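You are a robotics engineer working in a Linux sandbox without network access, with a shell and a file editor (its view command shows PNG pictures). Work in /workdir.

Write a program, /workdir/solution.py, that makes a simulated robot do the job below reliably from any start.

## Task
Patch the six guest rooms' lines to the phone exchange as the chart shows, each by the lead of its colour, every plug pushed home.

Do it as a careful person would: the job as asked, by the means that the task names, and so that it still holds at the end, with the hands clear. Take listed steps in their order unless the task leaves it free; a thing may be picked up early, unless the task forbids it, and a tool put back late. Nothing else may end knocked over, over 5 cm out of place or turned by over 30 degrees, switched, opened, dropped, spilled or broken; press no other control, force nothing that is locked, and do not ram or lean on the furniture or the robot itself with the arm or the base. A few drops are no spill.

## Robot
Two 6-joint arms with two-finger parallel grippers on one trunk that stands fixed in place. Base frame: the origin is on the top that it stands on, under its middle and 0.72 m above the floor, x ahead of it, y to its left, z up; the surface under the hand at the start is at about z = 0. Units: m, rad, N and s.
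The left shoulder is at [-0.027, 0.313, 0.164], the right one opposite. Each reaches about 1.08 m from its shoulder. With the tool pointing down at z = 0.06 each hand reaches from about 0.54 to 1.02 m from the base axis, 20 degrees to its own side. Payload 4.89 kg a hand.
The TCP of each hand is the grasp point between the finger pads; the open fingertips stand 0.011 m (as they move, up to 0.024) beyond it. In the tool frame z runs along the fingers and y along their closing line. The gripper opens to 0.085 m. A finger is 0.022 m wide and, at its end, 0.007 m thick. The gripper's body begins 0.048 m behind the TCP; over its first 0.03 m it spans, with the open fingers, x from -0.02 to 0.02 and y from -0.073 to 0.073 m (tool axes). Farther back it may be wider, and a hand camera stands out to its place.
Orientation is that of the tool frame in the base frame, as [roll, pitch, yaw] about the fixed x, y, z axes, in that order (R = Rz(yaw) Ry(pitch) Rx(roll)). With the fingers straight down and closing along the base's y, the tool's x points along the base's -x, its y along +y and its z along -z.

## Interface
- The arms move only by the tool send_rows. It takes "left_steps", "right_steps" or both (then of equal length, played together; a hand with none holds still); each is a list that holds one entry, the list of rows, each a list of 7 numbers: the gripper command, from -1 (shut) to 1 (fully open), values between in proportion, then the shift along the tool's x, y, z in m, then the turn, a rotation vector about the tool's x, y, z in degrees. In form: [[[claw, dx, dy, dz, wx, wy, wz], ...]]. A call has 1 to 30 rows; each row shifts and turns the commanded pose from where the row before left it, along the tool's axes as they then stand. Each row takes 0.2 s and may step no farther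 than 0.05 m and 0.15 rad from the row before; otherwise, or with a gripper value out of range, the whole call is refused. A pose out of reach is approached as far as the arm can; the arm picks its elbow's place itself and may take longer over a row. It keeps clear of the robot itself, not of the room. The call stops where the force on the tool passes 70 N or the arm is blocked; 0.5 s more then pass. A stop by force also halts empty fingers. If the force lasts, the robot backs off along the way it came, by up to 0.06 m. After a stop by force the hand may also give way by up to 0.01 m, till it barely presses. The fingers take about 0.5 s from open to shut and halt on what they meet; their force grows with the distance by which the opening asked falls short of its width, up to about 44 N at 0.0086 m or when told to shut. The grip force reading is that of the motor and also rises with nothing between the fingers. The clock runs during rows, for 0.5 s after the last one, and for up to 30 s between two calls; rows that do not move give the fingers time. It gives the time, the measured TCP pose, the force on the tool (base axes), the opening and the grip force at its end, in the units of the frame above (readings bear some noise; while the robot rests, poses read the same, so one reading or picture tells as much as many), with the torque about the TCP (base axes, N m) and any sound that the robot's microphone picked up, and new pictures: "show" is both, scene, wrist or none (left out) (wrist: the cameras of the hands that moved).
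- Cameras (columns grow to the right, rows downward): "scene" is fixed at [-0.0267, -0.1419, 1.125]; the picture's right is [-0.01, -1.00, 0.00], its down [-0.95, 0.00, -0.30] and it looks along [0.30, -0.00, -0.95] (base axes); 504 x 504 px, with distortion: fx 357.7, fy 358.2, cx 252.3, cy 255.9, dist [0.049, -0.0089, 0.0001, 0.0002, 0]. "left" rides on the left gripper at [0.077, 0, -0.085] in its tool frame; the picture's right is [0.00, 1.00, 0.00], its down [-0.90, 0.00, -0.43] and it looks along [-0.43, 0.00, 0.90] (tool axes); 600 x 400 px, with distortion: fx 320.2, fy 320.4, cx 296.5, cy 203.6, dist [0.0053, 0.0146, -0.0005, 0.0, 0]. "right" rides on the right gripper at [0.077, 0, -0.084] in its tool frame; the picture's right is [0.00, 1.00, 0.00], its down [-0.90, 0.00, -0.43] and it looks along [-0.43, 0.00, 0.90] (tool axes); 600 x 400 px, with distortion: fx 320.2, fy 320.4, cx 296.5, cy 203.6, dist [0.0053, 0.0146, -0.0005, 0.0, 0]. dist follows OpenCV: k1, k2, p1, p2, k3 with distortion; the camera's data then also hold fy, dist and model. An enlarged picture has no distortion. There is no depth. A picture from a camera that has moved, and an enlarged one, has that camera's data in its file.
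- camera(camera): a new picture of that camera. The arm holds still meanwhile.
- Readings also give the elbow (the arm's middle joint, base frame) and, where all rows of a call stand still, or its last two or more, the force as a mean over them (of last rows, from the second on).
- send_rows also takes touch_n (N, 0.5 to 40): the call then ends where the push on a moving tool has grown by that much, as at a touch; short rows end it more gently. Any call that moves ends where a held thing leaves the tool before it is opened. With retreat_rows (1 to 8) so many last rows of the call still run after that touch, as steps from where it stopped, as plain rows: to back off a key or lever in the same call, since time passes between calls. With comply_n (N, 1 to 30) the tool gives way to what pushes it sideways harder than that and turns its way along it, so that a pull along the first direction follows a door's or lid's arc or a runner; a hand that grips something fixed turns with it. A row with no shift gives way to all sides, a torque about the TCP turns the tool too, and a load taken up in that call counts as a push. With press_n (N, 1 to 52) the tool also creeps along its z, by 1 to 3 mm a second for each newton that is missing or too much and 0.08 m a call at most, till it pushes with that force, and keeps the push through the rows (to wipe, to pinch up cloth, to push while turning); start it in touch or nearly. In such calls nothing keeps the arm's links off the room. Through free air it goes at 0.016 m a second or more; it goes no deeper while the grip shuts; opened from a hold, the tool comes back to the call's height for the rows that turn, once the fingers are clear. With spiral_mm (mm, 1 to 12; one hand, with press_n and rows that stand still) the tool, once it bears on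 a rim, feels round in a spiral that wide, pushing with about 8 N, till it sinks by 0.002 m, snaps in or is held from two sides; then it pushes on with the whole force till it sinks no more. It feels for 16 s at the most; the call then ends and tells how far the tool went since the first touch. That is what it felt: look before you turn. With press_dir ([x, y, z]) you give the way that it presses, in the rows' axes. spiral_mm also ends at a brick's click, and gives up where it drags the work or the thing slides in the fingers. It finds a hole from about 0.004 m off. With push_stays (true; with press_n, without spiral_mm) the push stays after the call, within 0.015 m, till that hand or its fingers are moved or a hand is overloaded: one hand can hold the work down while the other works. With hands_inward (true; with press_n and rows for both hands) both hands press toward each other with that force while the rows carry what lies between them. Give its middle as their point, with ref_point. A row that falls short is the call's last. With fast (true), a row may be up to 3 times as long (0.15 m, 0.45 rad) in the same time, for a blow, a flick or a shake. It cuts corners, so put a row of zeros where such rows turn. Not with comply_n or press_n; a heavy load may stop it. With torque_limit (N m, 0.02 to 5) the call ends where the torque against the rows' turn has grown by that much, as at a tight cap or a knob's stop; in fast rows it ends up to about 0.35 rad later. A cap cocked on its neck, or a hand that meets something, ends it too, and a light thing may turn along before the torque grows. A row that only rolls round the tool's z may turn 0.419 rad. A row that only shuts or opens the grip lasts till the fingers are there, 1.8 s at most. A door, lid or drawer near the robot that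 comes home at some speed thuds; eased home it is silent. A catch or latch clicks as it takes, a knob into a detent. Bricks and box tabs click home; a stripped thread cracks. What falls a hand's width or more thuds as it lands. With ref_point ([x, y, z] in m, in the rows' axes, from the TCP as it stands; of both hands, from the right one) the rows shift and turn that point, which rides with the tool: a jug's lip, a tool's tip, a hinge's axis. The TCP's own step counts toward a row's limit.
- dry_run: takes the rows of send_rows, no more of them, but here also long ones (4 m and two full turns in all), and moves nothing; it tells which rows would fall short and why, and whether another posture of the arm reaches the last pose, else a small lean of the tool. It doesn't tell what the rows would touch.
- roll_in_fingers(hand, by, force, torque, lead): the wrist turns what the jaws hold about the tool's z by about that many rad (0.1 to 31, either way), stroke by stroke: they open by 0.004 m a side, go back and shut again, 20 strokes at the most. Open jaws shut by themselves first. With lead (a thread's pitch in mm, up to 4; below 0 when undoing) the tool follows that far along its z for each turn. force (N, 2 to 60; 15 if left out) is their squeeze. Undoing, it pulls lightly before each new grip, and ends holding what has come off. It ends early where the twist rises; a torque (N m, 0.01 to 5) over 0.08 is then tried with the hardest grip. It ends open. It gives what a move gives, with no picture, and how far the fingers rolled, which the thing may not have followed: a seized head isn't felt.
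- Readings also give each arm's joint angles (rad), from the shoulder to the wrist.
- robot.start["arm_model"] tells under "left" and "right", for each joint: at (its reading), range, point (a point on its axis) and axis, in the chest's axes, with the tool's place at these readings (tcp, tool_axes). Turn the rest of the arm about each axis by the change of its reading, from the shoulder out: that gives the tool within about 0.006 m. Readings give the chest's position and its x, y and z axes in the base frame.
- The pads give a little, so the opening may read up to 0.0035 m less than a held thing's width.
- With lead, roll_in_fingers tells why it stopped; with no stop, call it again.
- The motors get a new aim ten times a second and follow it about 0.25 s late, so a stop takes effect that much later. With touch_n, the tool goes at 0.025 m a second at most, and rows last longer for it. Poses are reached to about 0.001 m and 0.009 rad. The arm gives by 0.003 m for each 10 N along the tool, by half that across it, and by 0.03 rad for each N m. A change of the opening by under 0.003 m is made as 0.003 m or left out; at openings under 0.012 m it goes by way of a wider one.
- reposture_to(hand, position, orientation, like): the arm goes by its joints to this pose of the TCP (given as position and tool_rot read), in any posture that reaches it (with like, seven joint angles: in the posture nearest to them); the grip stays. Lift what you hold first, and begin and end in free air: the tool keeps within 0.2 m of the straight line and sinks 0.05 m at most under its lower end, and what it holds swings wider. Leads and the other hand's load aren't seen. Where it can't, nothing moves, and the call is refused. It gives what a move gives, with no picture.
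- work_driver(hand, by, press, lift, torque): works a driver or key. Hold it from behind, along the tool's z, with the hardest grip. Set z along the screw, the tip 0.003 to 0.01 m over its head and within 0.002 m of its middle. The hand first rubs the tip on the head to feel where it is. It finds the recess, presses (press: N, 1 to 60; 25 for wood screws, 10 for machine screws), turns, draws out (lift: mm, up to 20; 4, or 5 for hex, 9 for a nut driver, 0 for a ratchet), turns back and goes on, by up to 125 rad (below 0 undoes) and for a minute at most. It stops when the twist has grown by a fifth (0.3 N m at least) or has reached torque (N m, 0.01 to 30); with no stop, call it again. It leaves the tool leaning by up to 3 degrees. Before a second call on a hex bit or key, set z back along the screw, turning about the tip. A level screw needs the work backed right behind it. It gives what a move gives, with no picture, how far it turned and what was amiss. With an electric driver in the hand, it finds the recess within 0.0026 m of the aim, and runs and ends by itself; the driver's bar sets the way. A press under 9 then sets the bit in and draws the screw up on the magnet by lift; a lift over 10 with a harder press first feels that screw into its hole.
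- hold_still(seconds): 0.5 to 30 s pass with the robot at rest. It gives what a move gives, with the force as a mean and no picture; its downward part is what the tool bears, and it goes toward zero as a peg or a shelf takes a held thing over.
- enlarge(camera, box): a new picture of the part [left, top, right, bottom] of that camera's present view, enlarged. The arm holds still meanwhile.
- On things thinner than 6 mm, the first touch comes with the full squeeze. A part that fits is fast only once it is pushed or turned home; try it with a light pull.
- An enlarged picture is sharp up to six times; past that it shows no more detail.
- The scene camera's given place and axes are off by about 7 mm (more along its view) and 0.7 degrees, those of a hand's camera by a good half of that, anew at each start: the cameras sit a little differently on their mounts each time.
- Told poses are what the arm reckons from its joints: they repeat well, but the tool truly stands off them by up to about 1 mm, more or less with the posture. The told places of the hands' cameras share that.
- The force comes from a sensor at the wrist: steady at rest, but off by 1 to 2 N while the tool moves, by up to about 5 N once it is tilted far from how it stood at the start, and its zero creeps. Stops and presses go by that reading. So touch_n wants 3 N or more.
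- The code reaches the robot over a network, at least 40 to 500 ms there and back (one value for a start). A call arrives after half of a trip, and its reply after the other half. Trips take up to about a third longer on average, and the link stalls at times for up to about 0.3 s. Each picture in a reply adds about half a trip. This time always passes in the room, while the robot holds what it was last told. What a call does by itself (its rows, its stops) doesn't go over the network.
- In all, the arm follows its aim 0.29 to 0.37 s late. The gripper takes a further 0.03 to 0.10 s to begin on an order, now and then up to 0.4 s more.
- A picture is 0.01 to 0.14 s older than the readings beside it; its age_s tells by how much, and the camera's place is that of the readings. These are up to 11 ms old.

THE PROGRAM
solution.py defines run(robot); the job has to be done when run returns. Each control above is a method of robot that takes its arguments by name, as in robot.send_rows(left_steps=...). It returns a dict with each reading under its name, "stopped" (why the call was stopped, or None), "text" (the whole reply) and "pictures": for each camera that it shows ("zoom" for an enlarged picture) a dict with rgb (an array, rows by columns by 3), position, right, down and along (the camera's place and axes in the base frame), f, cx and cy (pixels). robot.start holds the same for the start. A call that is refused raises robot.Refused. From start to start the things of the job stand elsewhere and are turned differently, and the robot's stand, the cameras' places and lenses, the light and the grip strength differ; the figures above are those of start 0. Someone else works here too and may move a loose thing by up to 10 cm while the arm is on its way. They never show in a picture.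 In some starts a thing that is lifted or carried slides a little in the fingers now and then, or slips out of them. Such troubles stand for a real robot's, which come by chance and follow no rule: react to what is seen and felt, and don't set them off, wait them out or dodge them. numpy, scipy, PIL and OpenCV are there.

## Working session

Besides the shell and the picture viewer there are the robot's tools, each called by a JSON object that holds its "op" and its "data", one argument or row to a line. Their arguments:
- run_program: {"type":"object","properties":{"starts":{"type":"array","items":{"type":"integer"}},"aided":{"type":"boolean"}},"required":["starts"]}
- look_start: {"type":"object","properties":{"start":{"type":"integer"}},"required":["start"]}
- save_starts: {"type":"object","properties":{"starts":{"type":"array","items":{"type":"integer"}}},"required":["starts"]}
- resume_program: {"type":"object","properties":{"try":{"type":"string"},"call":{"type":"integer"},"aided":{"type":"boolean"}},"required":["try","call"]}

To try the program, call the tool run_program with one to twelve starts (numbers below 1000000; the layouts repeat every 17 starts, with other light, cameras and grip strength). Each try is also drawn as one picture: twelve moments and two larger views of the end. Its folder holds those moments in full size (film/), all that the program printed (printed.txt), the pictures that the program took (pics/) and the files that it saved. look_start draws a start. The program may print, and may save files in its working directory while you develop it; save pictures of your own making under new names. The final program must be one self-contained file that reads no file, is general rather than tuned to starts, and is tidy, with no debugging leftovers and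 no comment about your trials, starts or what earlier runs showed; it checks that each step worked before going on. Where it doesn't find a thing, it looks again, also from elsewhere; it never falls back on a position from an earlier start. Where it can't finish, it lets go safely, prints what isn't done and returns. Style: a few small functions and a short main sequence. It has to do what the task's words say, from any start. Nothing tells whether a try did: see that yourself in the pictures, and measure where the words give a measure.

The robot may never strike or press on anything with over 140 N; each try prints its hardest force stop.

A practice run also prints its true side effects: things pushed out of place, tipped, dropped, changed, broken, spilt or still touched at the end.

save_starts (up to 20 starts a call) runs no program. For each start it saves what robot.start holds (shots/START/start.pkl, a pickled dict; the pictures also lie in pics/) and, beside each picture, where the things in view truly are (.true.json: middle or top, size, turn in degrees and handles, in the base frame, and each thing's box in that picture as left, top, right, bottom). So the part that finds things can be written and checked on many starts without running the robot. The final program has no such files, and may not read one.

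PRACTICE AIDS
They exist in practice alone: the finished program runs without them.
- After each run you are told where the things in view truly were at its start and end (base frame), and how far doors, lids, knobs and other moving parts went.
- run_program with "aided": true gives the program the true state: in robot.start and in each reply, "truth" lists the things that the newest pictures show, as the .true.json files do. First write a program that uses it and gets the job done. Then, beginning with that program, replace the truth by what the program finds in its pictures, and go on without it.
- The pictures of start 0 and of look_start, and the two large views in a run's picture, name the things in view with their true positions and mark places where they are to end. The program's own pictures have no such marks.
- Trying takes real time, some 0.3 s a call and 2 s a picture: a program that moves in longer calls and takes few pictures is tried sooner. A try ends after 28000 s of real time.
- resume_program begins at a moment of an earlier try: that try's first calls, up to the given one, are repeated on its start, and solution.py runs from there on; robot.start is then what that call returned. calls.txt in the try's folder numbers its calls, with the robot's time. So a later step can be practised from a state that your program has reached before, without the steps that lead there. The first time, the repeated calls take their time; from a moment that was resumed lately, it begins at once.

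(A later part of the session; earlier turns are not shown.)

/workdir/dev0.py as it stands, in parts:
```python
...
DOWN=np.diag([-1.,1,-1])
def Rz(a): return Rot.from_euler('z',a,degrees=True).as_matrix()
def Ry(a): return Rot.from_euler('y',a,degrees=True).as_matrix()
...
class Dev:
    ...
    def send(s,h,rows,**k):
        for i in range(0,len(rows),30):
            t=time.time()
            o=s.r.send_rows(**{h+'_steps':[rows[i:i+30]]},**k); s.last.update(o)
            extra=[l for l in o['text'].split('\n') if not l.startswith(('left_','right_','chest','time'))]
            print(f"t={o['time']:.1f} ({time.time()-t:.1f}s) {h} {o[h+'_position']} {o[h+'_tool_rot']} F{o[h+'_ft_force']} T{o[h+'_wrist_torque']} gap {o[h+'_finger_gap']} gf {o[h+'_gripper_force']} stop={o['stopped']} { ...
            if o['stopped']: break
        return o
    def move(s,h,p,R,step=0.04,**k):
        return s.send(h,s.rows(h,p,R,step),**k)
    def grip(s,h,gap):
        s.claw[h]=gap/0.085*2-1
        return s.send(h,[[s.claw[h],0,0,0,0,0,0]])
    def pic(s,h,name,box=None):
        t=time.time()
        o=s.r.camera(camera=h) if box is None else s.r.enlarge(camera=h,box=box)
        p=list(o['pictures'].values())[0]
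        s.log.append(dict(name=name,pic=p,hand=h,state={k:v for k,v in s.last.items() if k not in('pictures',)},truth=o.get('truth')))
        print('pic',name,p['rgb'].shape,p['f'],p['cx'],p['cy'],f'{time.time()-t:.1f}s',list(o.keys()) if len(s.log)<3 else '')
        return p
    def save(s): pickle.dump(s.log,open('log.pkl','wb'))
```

{"op": "run_program", "data": {
  "starts": [0],
  "aided": true
}}

```text
start 0: the program ran to its end; ended at 26 s after 23 calls; force stops 0; side effects: none; picture: runs/002_start0/film.png
truly, at the start (base frame, m): red patch lead middle [0.367, -0.47, 0.003]; red phone plug middle [0.491, -0.455, 0.007], turned -94.0 degrees; red phone plug middle [0.489, -0.489, 0.007], turned -94.0 degrees; yellow patch lead middle [0.204, 0.278, 0.003]; yellow phone plug middle [0.317, 0.334, 0.007], turned -72.0 degrees; yellow phone plug middle [0.327, 0.301, 0.007], turned -72.0 degrees; green patch lead middle [0.234, -0.487, 0.003]; green phone plug middle [0.343, -0.423, 0.007], turned -72.0 degrees; green phone plug middle [0.356, -0.455, 0.007], turned -67.0 degrees; blue patch lead middle [0.371, 0.198, 0.003]; blue phone plug middle [0.475, 0.265, 0.007], turned -58.0 degrees; blue phone plug middle [0.493, 0.236, 0.007], turned -58.0 degrees; white patch lead middle [0.22, -0.561, 0.004]; white phone plug middle [0.338, -0.614, 0.007], turned -122.0 degrees; white phone plug middle [0.314, -0.639, 0.007], turned -116.0 degrees; purple patch lead middle [0.186, 0.111, 0.003]
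truly, at the end (base frame, m): red patch lead middle [0.367, -0.47, 0.003]; red phone plug middle [0.491, -0.455, 0.007], turned -94.0 degrees; red phone plug middle [0.489, -0.489, 0.007], turned -94.0 degrees; yellow patch lead middle [0.204, 0.278, 0.003]; yellow phone plug middle [0.317, 0.334, 0.007], turned -72.0 degrees; yellow phone plug middle [0.327, 0.301, 0.007], turned -72.0 degrees; green patch lead middle [0.234, -0.487, 0.003]; green phone plug middle [0.343, -0.423, 0.007], turned -72.0 degrees; green phone plug middle [0.356, -0.455, 0.007], turned -67.0 degrees; blue patch lead middle [0.371, 0.198, 0.003]; blue phone plug middle [0.475, 0.265, 0.007], turned -58.0 degrees; blue phone plug middle [0.493, 0.236, 0.007], turned -58.0 degrees; white patch lead middle [0.22, -0.561, 0.004]; white phone plug middle [0.338, -0.614, 0.007], turned -122.0 degrees; white phone plug middle [0.314, -0.639, 0.007], turned -116.0 degrees; purple patch lead middle [0.186, 0.111, 0.003]
, 0.004]], 'top_z': 0.007}, {'name': 'red phone plug', 'centre': [0.491, -0.455, 0.007], 'size': [0.015, 0.014, 0.047], 'yaw': -94.0, 'tilt': 90, 'foot_top_z': [0.0, 0.014]}, {'name': 'red phone plug', 'centre': [0.489, -0.489, 0.007], 'size': [0.015, 0.014, 0.047], 'yaw': -94.0, 'tilt': 90, 'foot_top_z': [0.0, 0.014]}, {'name': 'yellow patch lead', 'centre': [0.204, 0.278, 0.003], 'corners': [[0.12, 0.24, 0.002], [0.307, 0.295, 0.007], [0.296, 0.327, 0.007], [0.116, 0.259, 0.002]], 'top_z': 0.007}, {'name': 'yellow phone plug', 'centre': [0.317, 0.334, 0.007], 'size': [0.015, 0.014, 0.047], 'yaw': -72.0, 'tilt': 90, 'foot_top_z': [0.0, 0.014]}, {'name': 'yellow phone plug', 'centre': [0.327, 0.301, 0.007], 'size': [0.015, 0.014, 0.047], 'yaw': -72.0, 'tilt': 90, 'foot_top_z': [0.0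, 0.014]}, {'name': 'green patch lead', 'centre': [0.234, -0.487, 0.003], 'corners': [[0.154, -0.535, 0.005], [0.336, -0.463, 0.007], [0.322, -0.43, 0.007], [0.145, -0.513, 0.004]], 'top_z': 0.007}, {'name': 'green phone plug', 'centre': [0.343, -0.423, 0.007], 'size': [0.015, 0.014, 0.047], 'yaw': -72.0, 'tilt': 90, 'foot_top_z': [0.0, 0.014]}, {'name': 'green phone plug', 'centre': [0.356, -0.455, 0.007], 'size': [0.015, 0.014, 0.047], 'yaw': -67.0, 'tilt': 90, 'foot_top_z': [0.0, 0.014]}, {'name': 'blue patch lead', 'centre': [0.371, 0.198, 0.003], 'corners': [[0.29, 0.155, 0.002], [0.475, 0.224, 0.007], [0.457, 0.253, 0.007], [0.284, 0.18, 0.002]], 'top_z': 0.007}, {'name': 'blue phone plug', 'centre': [0.475, 0.265, 0.007], 'size': [0.015, 0.014, 0.047], 'yaw': -58.0, 'tilt': 90, 'foot_top_z': [0.0, 0.014]}, {'name': 'blue phone plug', 'centre': [0.493, 0.236, 0.007], 'size': [0.015, 0.014, 0.047], 'yaw': -58.0, 'tilt': 90, 'foot_top_z': [0.0, 0.014]}, {'name': 'white patch lead', 'centre': [0.22, -0.561, 0.004], 'corners': [[0.295, -0.629, 0.007], [0.32, -0.603, 0.007], [0.152, -0.498, 0.006], [0.138, -0.521, 0.003]], 'top_z': 0.007}, {'name': 'white phone plug', 'centre': [0.338, -0.614, 0.007], 'size': [0.015, 0.014, 0.047], 'yaw': -122.0, 'tilt': 90, 'foot_top_z': [0.0, 0.014]}, {'name': 'white phone plug', 'centre': [0.314, -0.639, 0.007], 'size': [0.015, 0.014, 0.047], 'yaw': -116.0, 'tilt': 90, 'foot_top_z': [0.0, 0.014]}, {'name': 'purple patch lead', 'centre': [0.186, 0.111, 0.003], 'corners': [[0.096, 0.09, 0.002], [0.29, 0.106, 0.007], [0.286, 0.14, 0.007], [0.095, 0.11, 0.002]], 'top_z': 0.007}], 'pictures': {}}
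pic scene_z (504, 504, 3) 1063.7 244.0 431.1 0.6s
```

```bash
cd /workdir; ls -R runs/002_start0; cut -c1-420 runs/002_start0/printed.txt; cut -c1-200 runs/002_start0/calls.txt | head -5
```

```text
runs/002_start0:
calls.txt
film
film.png
log.pkl
pics
printed.txt
solution.py

runs/002_start0/film:
00_0s.png
01_0s.png
02_5s.png
03_5s.png
04_10s.png
05_10s.png
06_16s.png
07_16s.png
08_22s.png
09_22s.png
10_26s.png
11_26s.png

runs/002_start0/pics:
000_left.json
000_left.png
000_right.json
000_right.png
000_scene.json
000_scene.png
002_left.json
002_left.png
004_left.json
004_left.png
006_zoom.json
006_zoom.png
008_left.json
008_left.png
009_zoom.json
009_zoom.png
012_left.json
012_left.png
013_zoom.json
013_zoom.png
017_left.json
017_left.png
019_left.json
019_left.png
020_zoom.json
020_zoom.png
023_zoom.json
023_zoom.png
025_zoom.json
025_zoom.png
027_zoom.json
027_zoom.png
[{'name': 'red patch lead', 'centre': [0.367, -0.47, 0.003], 'corners': [[0.288, -0.492, 0.006], [0.467, -0.488, 0.007], [0.47, -0.454, 0.007], [0.288, -0.454, 0.004]], 'top_z': 0.007}, {'name': 'red phone plug', 'centre': [0.491, -0.455, 0.007], 'size': [0.015, 0.014, 0.047], 'yaw': -94.0, 'tilt': 90, 'foot_top_z': [0.0, 0.014]}, {'name': 'red phone plug', 'centre': [0.489, -0.489, 0.007], 'size': [0.015, 0.014, 0.0
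t=2.1 (1.4s) left [0.2703, -0.0297, 0.3202] [-3.141, 0.002, 3.141] F[-0.6, -0.2, 0.5] T[0.02, -0.07, -0.01] gap 0.0851 gf 0.1 stop=None ["left joints allow a turn about the tool's z of: [3.84, -2.094]"]
pic hi (400, 600, 3) 320.2 296.5 203.6 0.9s ['stopped', 'text', 'taken', 'truth', 'pictures']
t=4.8 (1.6s) left [0.2689, -0.0298, 0.0595] [3.14, 0.0, 3.141] F[-0.4, -0.6, 0.4] T[0.07, -0.06, 0.01] gap 0.0851 gf 0.0 stop=None ["left joints allow a turn about the tool's z of: [3.84, -2.094]"]
pic jacks (400, 600, 3) 320.2 296.5 203.6 0.7s ['stopped', 'text', 'taken', 'truth', 'pictures']
pic jacks_z (396, 600, 3) 849.0 290.6 -123.1 0.7s 
t=7.4 (1.6s) left [0.2798, -0.0294, 0.0504] [3.14, 0.522, 3.14] F[-1.5, 1.9, 0.8] T[-0.27, -0.13, -0.14] gap 0.0851 gf 0.2 stop=None ["left joints allow a turn about the tool's z of: [4.014, -1.92]"]
pic jacks2 (400, 600, 3) 320.2 296.5 203.6 0.8s 
pic jacks2_z (396, 600, 3) 845.7 290.6 62.1 0.8s 
t=10.1 (1.4s) left [0.2803, -0.1847, 0.0499] [3.138, 0.522, 3.14] F[-1.4, 1.7, 0.6] T[-0.21, -0.11, -0.14] gap 0.0851 gf 0.0 stop=None ['left hand out of reach, approached as far as the arm can: row 5 (row 5: the arm would meet the other arm; short by 0.02 m and 0.0 rad)', "left joints allow a turn about the tool's z of: [4.189, -0.698]"]
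pic jacks3 (400, 600, 3) 320.2 296.5 203.6 1.0s 
pic jacks3_z (396, 600, 3) 845.7 290.6 62.1 0.7s 
t=12.8 (1.4s) left [0.2791, -0.0297, 0.1496] [-3.129, 0.001, 3.141] F[-0.1, -0.4, 0.4] T[0.04, -0.02, -0.02] gap 0.0851 gf 0.0 stop=None ["left joints allow a turn about the tool's z of: [3.84, -2.094]"]
t=15.6 (1.9s) left [0.3216, 0.3179, 0.152] [3.138, 0.002, -2.831] F[0.0, -0.5, 0.8] T[0.07, -0.02, 0.0] gap 0.0851 gf 0.2 stop=None ["left joints allow a turn about the tool's z of: [3.142, -2.793]"]
pic plug (400, 600, 3) 320.2 296.5 203.6 0.9s 
t=17.4 (1.1s) left [0.3225, 0.3183, 0.041] [3.133, 0.0, -2.822] F[0.2, -0.3, 0.7] T[0.05, 0.03, 0.0] gap 0.0851 gf 0.1 stop=None ["left joints allow a turn about the tool's z of: [3.142, -2.793]"]
pic plug2 (400, 600, 3) 320.2 296.5 203.6 0.6s 
pic plug2_z (396, 600, 3) 792.7 291.2 83.0 0.6s 
t=21.7 (2.4s) left [0.3224, 0.3186, 0.0396] [3.138, -0.004, -1.255] F[0.2, -0.5, 0.9] T[0.07, 0.03, 0.0] gap 0.0851 gf 0.0 stop=None ["left joints allow a turn about the tool's z of: [4.712, -1.222]"]
pic plug3_z (396, 600, 3) 792.7 291.2 83.0 1.0s 
t=24.9 (2.1s) left [0.3219, 0.3176, 0.0392] [-3.14, -0.002, -0.035] F[-0.1, -0.9, 0.1] T[0.11, 0.0, -0.01] gap 0.0851 gf 0.1 stop=None ["left joints allow a turn about the tool's z of: [5.934, 0.0]"]
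pic plug4_z (396, 600, 3) 792.7 291.2 83.0 0.6s 
time: 24.9
left_position: [0.3219, 0.3176, 0.0392]
left_tool_rot: [-3.14, -0.002, -0.035]
left_ft_force: [-0.1, -0.9, 0.1]
left_wrist_torque: [0.11, 0.0, -0.01]
left_finger_gap: 0.0851
left_gripper_force: 0.1
left_joint angles: [-0.122, -0.272, 0.0, 2.684, 2.414, 1.573, 2.986]
left_elbow: [-0.0531, 0.399, 0.5729]
right_position: [0.3543, -0.507, 0.3673]
right_tool_rot: [3.141, 0.0, -3.141]
right_ft_force: [0.1, -0.1, 0.0]
right_wrist_torque: [0.02, 0.02, 0.0]
right_finger_gap: 0.0851
right_gripper_force: 0.0
right_joint angles: [-0.74, -0.513, 0.0, 1.892, 1.379, 1.571, -0.74]
right_elbow: [-0.0891, -0.2739, 0.534]
left joints allow a turn about the tool's z of: [5.934, 0.0]
chest position: [0.0, 0.0, 0.1642]
chest axes: [[1.0, 0.0, 0.0], [0.0, 1.0, 0.0], [0.0, 0.0, 1.0]]
{'stopped': None, 'text': "left hand would fall short: row 1, 2 (row 1: the arm would meet the robot's body; short by 0.027 m and 0.663 rad; no clear posture reaches the last pose from here; it does with the tool turned by [0.0, 0.524, 0.0] rad about the base axes)", 'left hand would fall short': "row 1, 2 (row 1: the arm would meet the robot's body; short by 0.027 m and 0.663 rad; no clear posture reaches the last p
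pic scene_z (504, 504, 3) 1063.7 244.0 431.1 0.6s 
1 2.1 s send_rows
2 2.4 s camera
3 4.8 s send_rows
4 5.0 s camera
5 5.3 s enlarge
```

View /workdir/runs/002_start0/film.png

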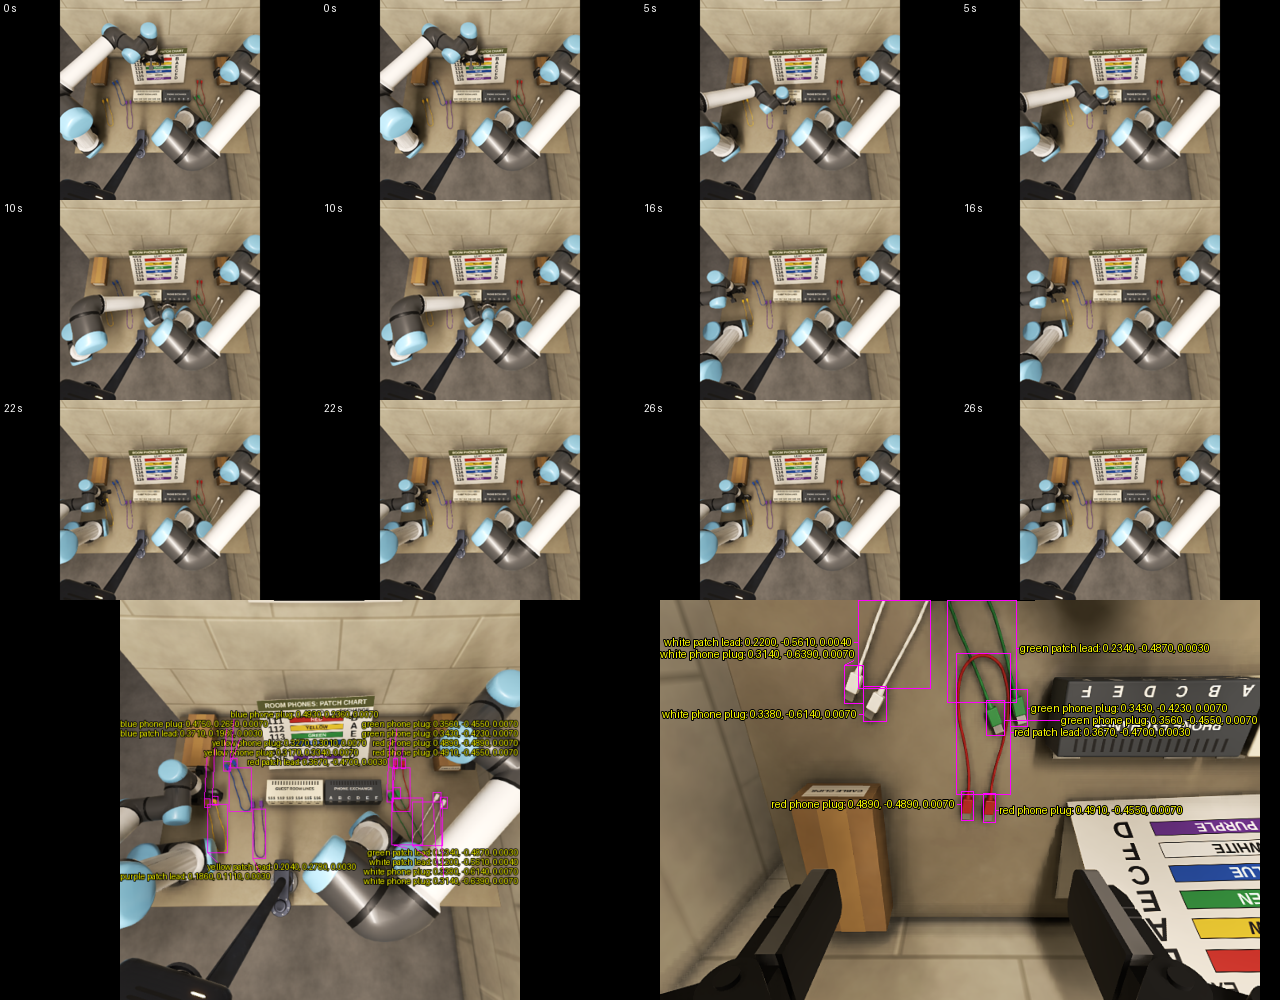

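```bash
cd /workdir; cat > mont.py <<'EOF'
import sys
from PIL import Image, ImageDraw
def mont(files,out,cols=3,w=600,h=400,labels=None):
    n=len(files); M=Image.new('RGB',(w*min(cols,n),h*((n+cols-1)//cols)))
    for i,f in enumerate(files):
        im=Image.open(f).convert('RGB') if isinstance(f,str) else Image.fromarray(f)
        s=min(w/im.width,h/im.height); im=im.resize((int(im.width*s),int(im.height*s)),Image.LANCZOS)
        lab=labels[i] if labels else (f.split('/')[-1] if isinstance(f,str) else str(i))
        ImageDraw.Draw(im).text((2,2),lab,fill=(0,255,255))
        M.paste(im,(w*(i%cols),h*(i//cols)))
    M.save(out)
if __name__=='__main__':
    c,w,h=map(int,sys.argv[2].split(','))
    mont(sys.argv[3:],sys.argv[1],c,w,h)
EOF
P=runs/002_start0/pics; python3 mont.py v/a.png 3,600,400 $P/002_left.png $P/004_left.png $P/006_zoom.png $P/008_left.png $P/009_zoom.png $P/013_zoom.png;  python3 mont.py v/b.png 3,600,400 $P/017_left.png $P/019_left.png $P/020_zoom.png $P/023_zoom.png $P/025_zoom.png $P/027_zoom.png
```

```text
(no output)
```

View /workdir/v/a.png

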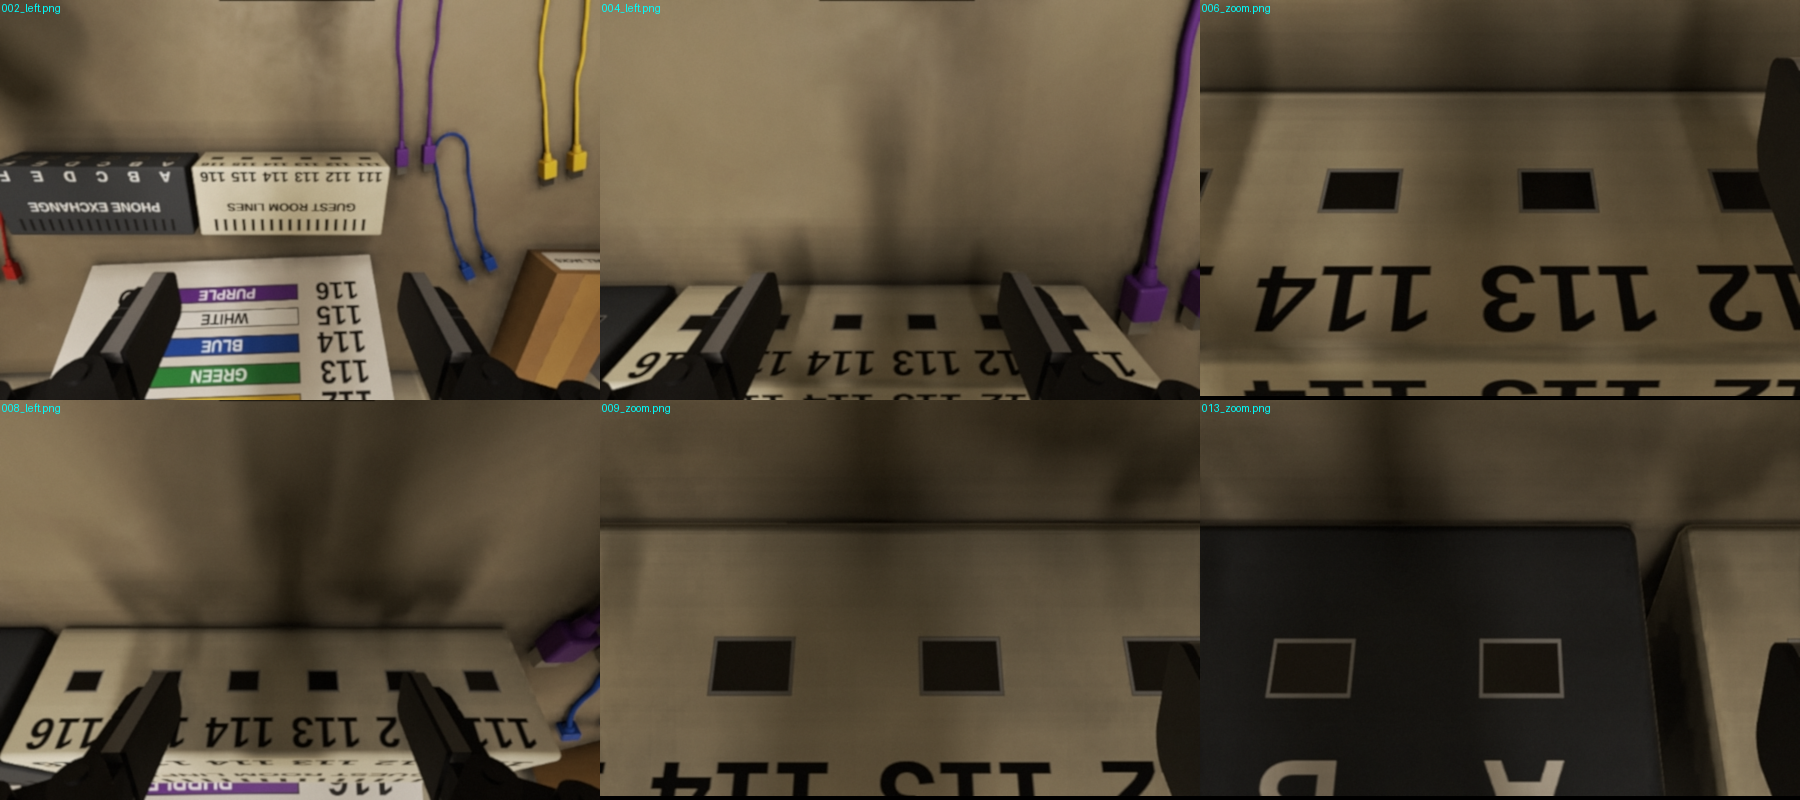

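View /workdir/v/b.png

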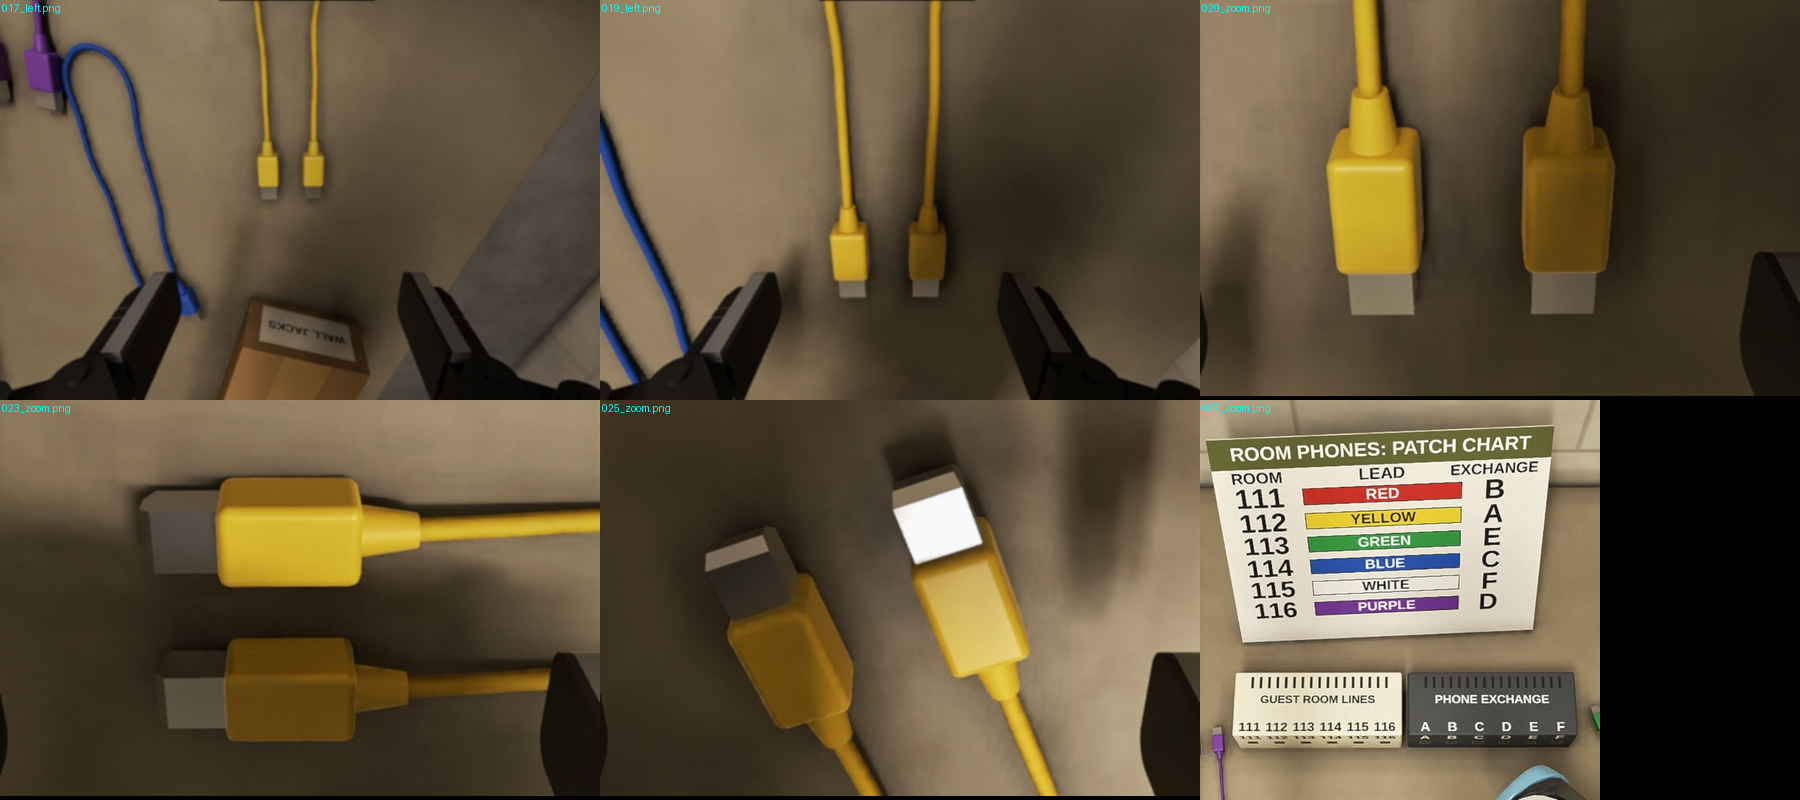

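```bash
cd /workdir; cat > t1.py <<'EOF'
import pickle,numpy as np
from scipy.optimize import least_squares
from scipy.spatial.transform import Rotation as Rot
L={l['name']:l for l in pickle.load(open('runs/002_start0/log.pkl','rb'))}
print({k:v for k,v in L['jacks_z']['pic'].items() if k!='rgb'})
def proj(n,P,c):
    p=L[n]['pic']; R=np.c_[p['right'],p['down'],p['along']]
    o=p['position']+R@c[:3]; R=R@Rot.from_rotvec(c[3:6]).as_matrix()
    q=(np.array(P)-o)@R
    return np.c_[p['cx']+p['f']*q[:,0]/q[:,2],p['cy']+p.get('fy',p['f'])*q[:,1]/q[:,2]]
def res(x):
    c=x[:6]; x0,y0,z0,a,pitch,w,h,gap,H=x[6:15]; bl,nl=x[15:17]
    u=np.array([np.sin(a),-np.cos(a),0]); Z=np.array([0,0,1.])
    J=lambda i,su,sz: np.array([x0,y0,z0])+u*(pitch*i+(gap if i>5 else 0)+su*w/2)+Z*sz*h/2
    cs=lambda i:[J(i,1,-1),J(i,-1,-1),J(i,-1,1),J(i,1,1)]
    r=[proj('jacks_z',cs(3)+cs(2),c)-[[127,169],[203,169],[199,212],[118,212],[318,169],[393,169],[400,212],[319,212]],
       proj('jacks2_z',cs(3)+cs(2),c)-[[115,236],[195,237],[192,295],[107,295],[319,236],[398,236],[404,295],[320,295]],
       proj('jacks3_z',cs(7)+cs(6),c)-[[76,239],[156,239],[150,298],[65,298],[280,239],[359,239],[364,298],[280,298]]]
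    r.append(proj('hi',[J(i,0,0) for i in (0,5)],c)-[[366,158],[218,158]])
    r.append((proj('jacks2_z',[J(2.5,0,0)-Z*z0],c)-[0,123])[:,1:]*0.5)
    r.append((proj('jacks_z',[J(2.5,0,0)+Z*(H-z0)],c)-[0,358])[:,1:])
    pl=x[17:21].reshape(2,2); pa=x[21]; ax=np.array([np.cos(pa),np.sin(pa),0]); ay=np.cross(Z,ax)
    B=lambda k,s,z=0.014:np.r_[pl[k],z]+ax*s
    r.append(proj('plug2_z',[B(0,-bl/2),B(0,bl/2),B(1,-bl/2),B(1,bl/2)],c)-[[174,163],[180,275],[369,163],[365,275]])
    r.append(proj('plug3_z',[B(0,-bl/2),B(0,bl/2),B(1,-bl/2),B(1,bl/2)],c)-[[363,145],[216,145],[356,308],[224,308]])
    r.append((pl-1.5e-3*-ax[:2]-[[0.327,0.301],[0.317,0.334]])/0.0005)
    r.append(c/np.array([.004]*3+[.007]*3))
    return np.concatenate([np.ravel(a) for a in r])
x0=np.r_[np.zeros(6),0.33,0.06,0.022,0,0.036,0.014,0.013,0.01,0.048,0.022,0.014,0.327,0.301,0.317,0.334,0.31]
s=least_squares(res,x0,x_scale=1e-3); np.set_printoptions(precision=2,suppress=True)
print(s.x[:6]*1000,s.x[6:15]*1000,s.x[15:]*1000); print(s.fun)
EOF
python3 t1.py
```

```text
{'position': array([ 0.1925, -0.0302,  0.1432]), 'right': array([2.e-04, 1.e+00, 1.e-03]), 'down': array([ 9.033e-01, -6.000e-04,  4.290e-01]), 'along': array([ 4.290e-01,  8.000e-04, -9.033e-01]), 'f': 849.0, 'cx': 290.6, 'cy': -123.1, 'age_s': 0.04}
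[ 2.51 -4.94 -8.28  0.34 -0.71 -0.58] [305.31  58.14  30.31   0.24  36.63  14.48  10.74  15.68  63.7 ] [    24.26 -10251.08    326.07    300.58    315.5     332.93    315.54]
[ 0.98 -0.31  0.2  -0.33 -1.31  0.49 -0.27  0.51  0.19 -0.36  0.41 -0.37
 -0.1   0.45  0.94  0.47  0.05  0.4   0.41 -0.6  -0.59 -0.27  0.69 -0.27
 -0.69  0.39  0.72  0.38 -0.78 -0.27 -0.56 -0.27 -0.92  0.08 -0.05  0.07
  0.25 -0.09  0.98 -0.09 -0.38  0.07  1.55  0.06 -0.54 -0.07 -0.87 -0.08
  0.06  1.03 -0.86  1.08 -2.79 -0.   -2.34 -0.61 -0.35  1.02  2.44 -0.59
  0.07  0.82 -0.63  1.4   1.03  1.62 -0.62 -1.63  0.4  -1.35  0.99  0.08
 -0.16 -1.21  0.63 -1.24 -2.07  0.05 -0.1  -0.08]
```

```bash
cd /workdir; cat dev0.py > solution.py; cat >> solution.py <<'EOF'
def tr(d,col):
    for t in d.log[-1]['truth']:
        if t['name'].startswith(col): print('    ',t)
def run(robot):
    d=Dev(robot); h='left'
    d.move(h,[0.27,-0.03,0.32],DOWN)
    for k in range(3): d.send(h,[[1,0,0,0,0,0,0]])
    for k in range(4): d.send(h,[[1,0,0.0003,0,0,0,0]])
    for k in range(3): d.send(h,[[1,0,-0.0003,0,0,0,0]])
    i=0
    for (x,y,z,yaw,tilt) in [(0.33,-0.03,0.2,0,-30),(0.33,-0.03,0.1,0,-30),(0.33,0.0,0.1,50,-30),(0.33,-0.06,0.1,-50,-30),(0.33,-0.06,0.1,-60,0),(0.33,-0.03,0.1,0,0),(0.33,0.0,0.1,60,0),(0.28,0.0,0.1,90,0),(0.2,0.0,0.1,90,0),(0.24,-0.03,0.1,0,-30),(0.24,-0.03,0.2,0,-30)]:
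        d.move(h,[x,y,z],Rz(yaw)@Ry(tilt)@DOWN); d.send(h,[[1,0,0,0,0,0,0]])
        d.pic(h,f'cal{i}',[75,30,525,330]); i+=1
    d.move(h,[0.327,0.301,0.15],Rz(18)@DOWN)
    for g in (0.085,0.06,0.03,0.015,0.0,0.03):
        d.grip(h,g); d.pic(h,f'fing{g}',[150,200,450,400])
    p=np.array([0.3261,0.3006,0.026])-0.003*Rz(18)[:,0]
    d.move(h,p+[0,0,0.03],Rz(18)@DOWN)
    d.pic(h,'pre',[200,240,400,400])
    d.move(h,p-[0,0,0.01],Rz(18)@DOWN,step=0.004,touch_n=4)
    d.move(h,p,Rz(18)@DOWN)
    d.grip(h,0)
    d.pic(h,'held',[220,280,380,400])
    d.move(h,p+[0,0,0.03],Rz(18)@DOWN)
    d.pic(h,'held2',[220,280,380,400])
    d.pic('scene','s',[90,190,260,360]); tr(d,'yellow')
    for q in ([0.27,0.22,0.07],[0.24,0.12,0.07],[0.24,0.0215,0.07]):
        d.move(h,q,DOWN,step=0.02)
        d.pic('scene','s',[90,190,260,360]); tr(d,'yellow')
    d.move(h,[0.305-0.034,0.0215,0.0303+0.019],DOWN)
    d.pic(h,'front',[220,280,380,400])
    d.save()
EOF
```

```text
(no output)
```

{"op": "run_program", "data": {
  "starts": [0],
  "aided": true
}}

```text
start 0: the program ran to its end; ended at 86 s after 74 calls; force stops 0; side effects: phones yellow lead b is still touched; picture: runs/003_start0/film.png
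truly, at the start (base frame, m): red patch lead middle [0.367, -0.47, 0.003]; red phone plug middle [0.491, -0.455, 0.007], turned -94.0 degrees; red phone plug middle [0.489, -0.489, 0.007], turned -94.0 degrees; yellow patch lead middle [0.204, 0.278, 0.003]; yellow phone plug middle [0.317, 0.334, 0.007], turned -72.0 degrees; yellow phone plug middle [0.327, 0.301, 0.007], turned -72.0 degrees; green patch lead middle [0.234, -0.487, 0.003]; green phone plug middle [0.343, -0.423, 0.007], turned -72.0 degrees; green phone plug middle [0.356, -0.455, 0.007], turned -67.0 degrees; blue patch lead middle [0.371, 0.198, 0.003]; blue phone plug middle [0.475, 0.265, 0.007], turned -58.0 degrees; blue phone plug middle [0.493, 0.236, 0.007], turned -58.0 degrees; white patch lead middle [0.22, -0.561, 0.004]; white phone plug middle [0.338, -0.614, 0.007], turned -122.0 degrees; white phone plug middle [0.314, -0.639, 0.007], turned -116.0 degrees; purple patch lead middle [0.186, 0.111, 0.003]
truly, at the end (base frame, m): red patch lead middle [0.367, -0.47, 0.003]; red phone plug middle [0.491, -0.455, 0.007], turned -94.0 degrees; red phone plug middle [0.489, -0.489, 0.007], turned -94.0 degrees; yellow patch lead middle [0.18, 0.141, 0.009]; yellow phone plug middle [0.28, 0.293, 0.007], turned -41.0 degrees; yellow phone plug middle [0.275, 0.021, 0.031], turned -90.0 degrees; green patch lead middle [0.234, -0.487, 0.003]; green phone plug middle [0.343, -0.423, 0.007], turned -72.0 degrees; green phone plug middle [0.356, -0.455, 0.007], turned -67.0 degrees; blue patch lead middle [0.371, 0.198, 0.003]; blue phone plug middle [0.475, 0.265, 0.007], turned -58.0 degrees; blue phone plug middle [0.493, 0.236, 0.007], turned -58.0 degrees; white patch lead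 middle [0.22, -0.561, 0.004]; white phone plug middle [0.338, -0.614, 0.007], turned -122.0 degrees; white phone plug middle [0.314, -0.639, 0.007], turned -116.0 degrees; purple patch lead middle [0.186, 0.111, 0.003]
': [0.031, 0.045]}
t=78.7 (3.8s) left [0.2702, 0.2195, 0.0703] [3.142, -0.005, -3.138] F[0.2, -0.2, 0.0] T[0.02, 0.03, 0.0] gap 0.0147 gf 43.7 stop=None ["left joints allow a turn about the tool's z of: [3.316, -2.793]"]
pic s (504, 504, 3) 1065.3 479.9 195.6 1.0s 
     {'name': 'yellow patch lead', 'centre': [0.169, 0.274, 0.014], 'corners': [[0.084, 0.272, 0.003], [0.253, 0.219, 0.052], [0.281, 0.323, 0.007], [0.082, 0.293, 0.002]], 'top_z': 0.052}
     {'name': 'yellow phone plug', 'centre': [0.302, 0.329, 0.007], 'size': [0.015, 0.014, 0.047], 'yaw': -75.0, 'tilt': 90, 'foot_top_z': [0.0, 0.014]}
     {'name': 'yellow phone plug', 'centre': [0.274, 0.219, 0.052], 'size': [0.015, 0.014, 0.047], 'yaw': -90.0, 'tilt': 90, 'foot_top_z': [0.045, 0.059]}
t=81.2 (4.2s) left [0.2403, 0.1204, 0.0706] [-3.136, -0.004, 3.138] F[-0.1, -0.7, -0.5] T[0.08, -0.03, -0.02] gap 0.0147 gf 43.5 stop=None ["left joints allow a turn about the tool's z of: [3.665, -2.269]"]
pic s (504, 504, 3) 1065.3 479.9 195.6 1.1s 
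     {'name': 'yellow patch lead', 'centre': [0.163, 0.225, 0.014], 'corners': [[0.223, 0.12, 0.052], [0.28, 0.316, 0.007], [0.095, 0.256, 0.002], [0.089, 0.23, 0.003]], 'top_z': 0.052}
     {'name': 'yellow phone plug', 'centre': [0.299, 0.326, 0.007], 'size': [0.015, 0.014, 0.047], 'yaw': -64.0, 'tilt': 90, 'foot_top_z': [0.0, 0.014]}
     {'name': 'yellow phone plug', 'centre': [0.244, 0.12, 0.052], 'size': [0.015, 0.014, 0.047], 'yaw': -90.0, 'tilt': 90, 'foot_top_z': [0.045, 0.059]}
t=83.5 (4.1s) left [0.2399, 0.0218, 0.0693] [3.138, 0.007, 3.138] F[-0.1, 0.2, 0.0] T[-0.02, -0.02, 0.0] gap 0.0147 gf 43.8 stop=None ["left joints allow a turn about the tool's z of: [3.84, -2.094]"]
pic s (504, 504, 3) 1065.3 479.9 195.6 1.2s 
     {'name': 'yellow patch lead', 'centre': [0.174, 0.152, 0.014], 'corners': [[0.223, 0.021, 0.051], [0.272, 0.289, 0.007], [0.116, 0.177, 0.002], [0.161, 0.056, 0.031]], 'top_z': 0.051}
     {'name': 'yellow phone plug', 'centre': [0.285, 0.306, 0.007], 'size': [0.015, 0.014, 0.047], 'yaw': -39.0, 'tilt': 90, 'foot_top_z': [0.0, 0.014]}
     {'name': 'yellow phone plug', 'centre': [0.244, 0.021, 0.051], 'size': [0.015, 0.014, 0.047], 'yaw': -90.0, 'tilt': 90, 'foot_top_z': [0.044, 0.058]}
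t=85.0 (3.3s) left [0.2705, 0.0216, 0.049] [-3.14, 0.0, -3.137] F[0.1, -0.7, 0.4] T[0.09, 0.01, -0.01] gap 0.0147 gf 44.2 stop=None ["left joints allow a turn about the tool's z of: [3.84, -2.269]"]
pic front (396, 600, 3) 1061.8 288.2 -253.1 1.0s
```

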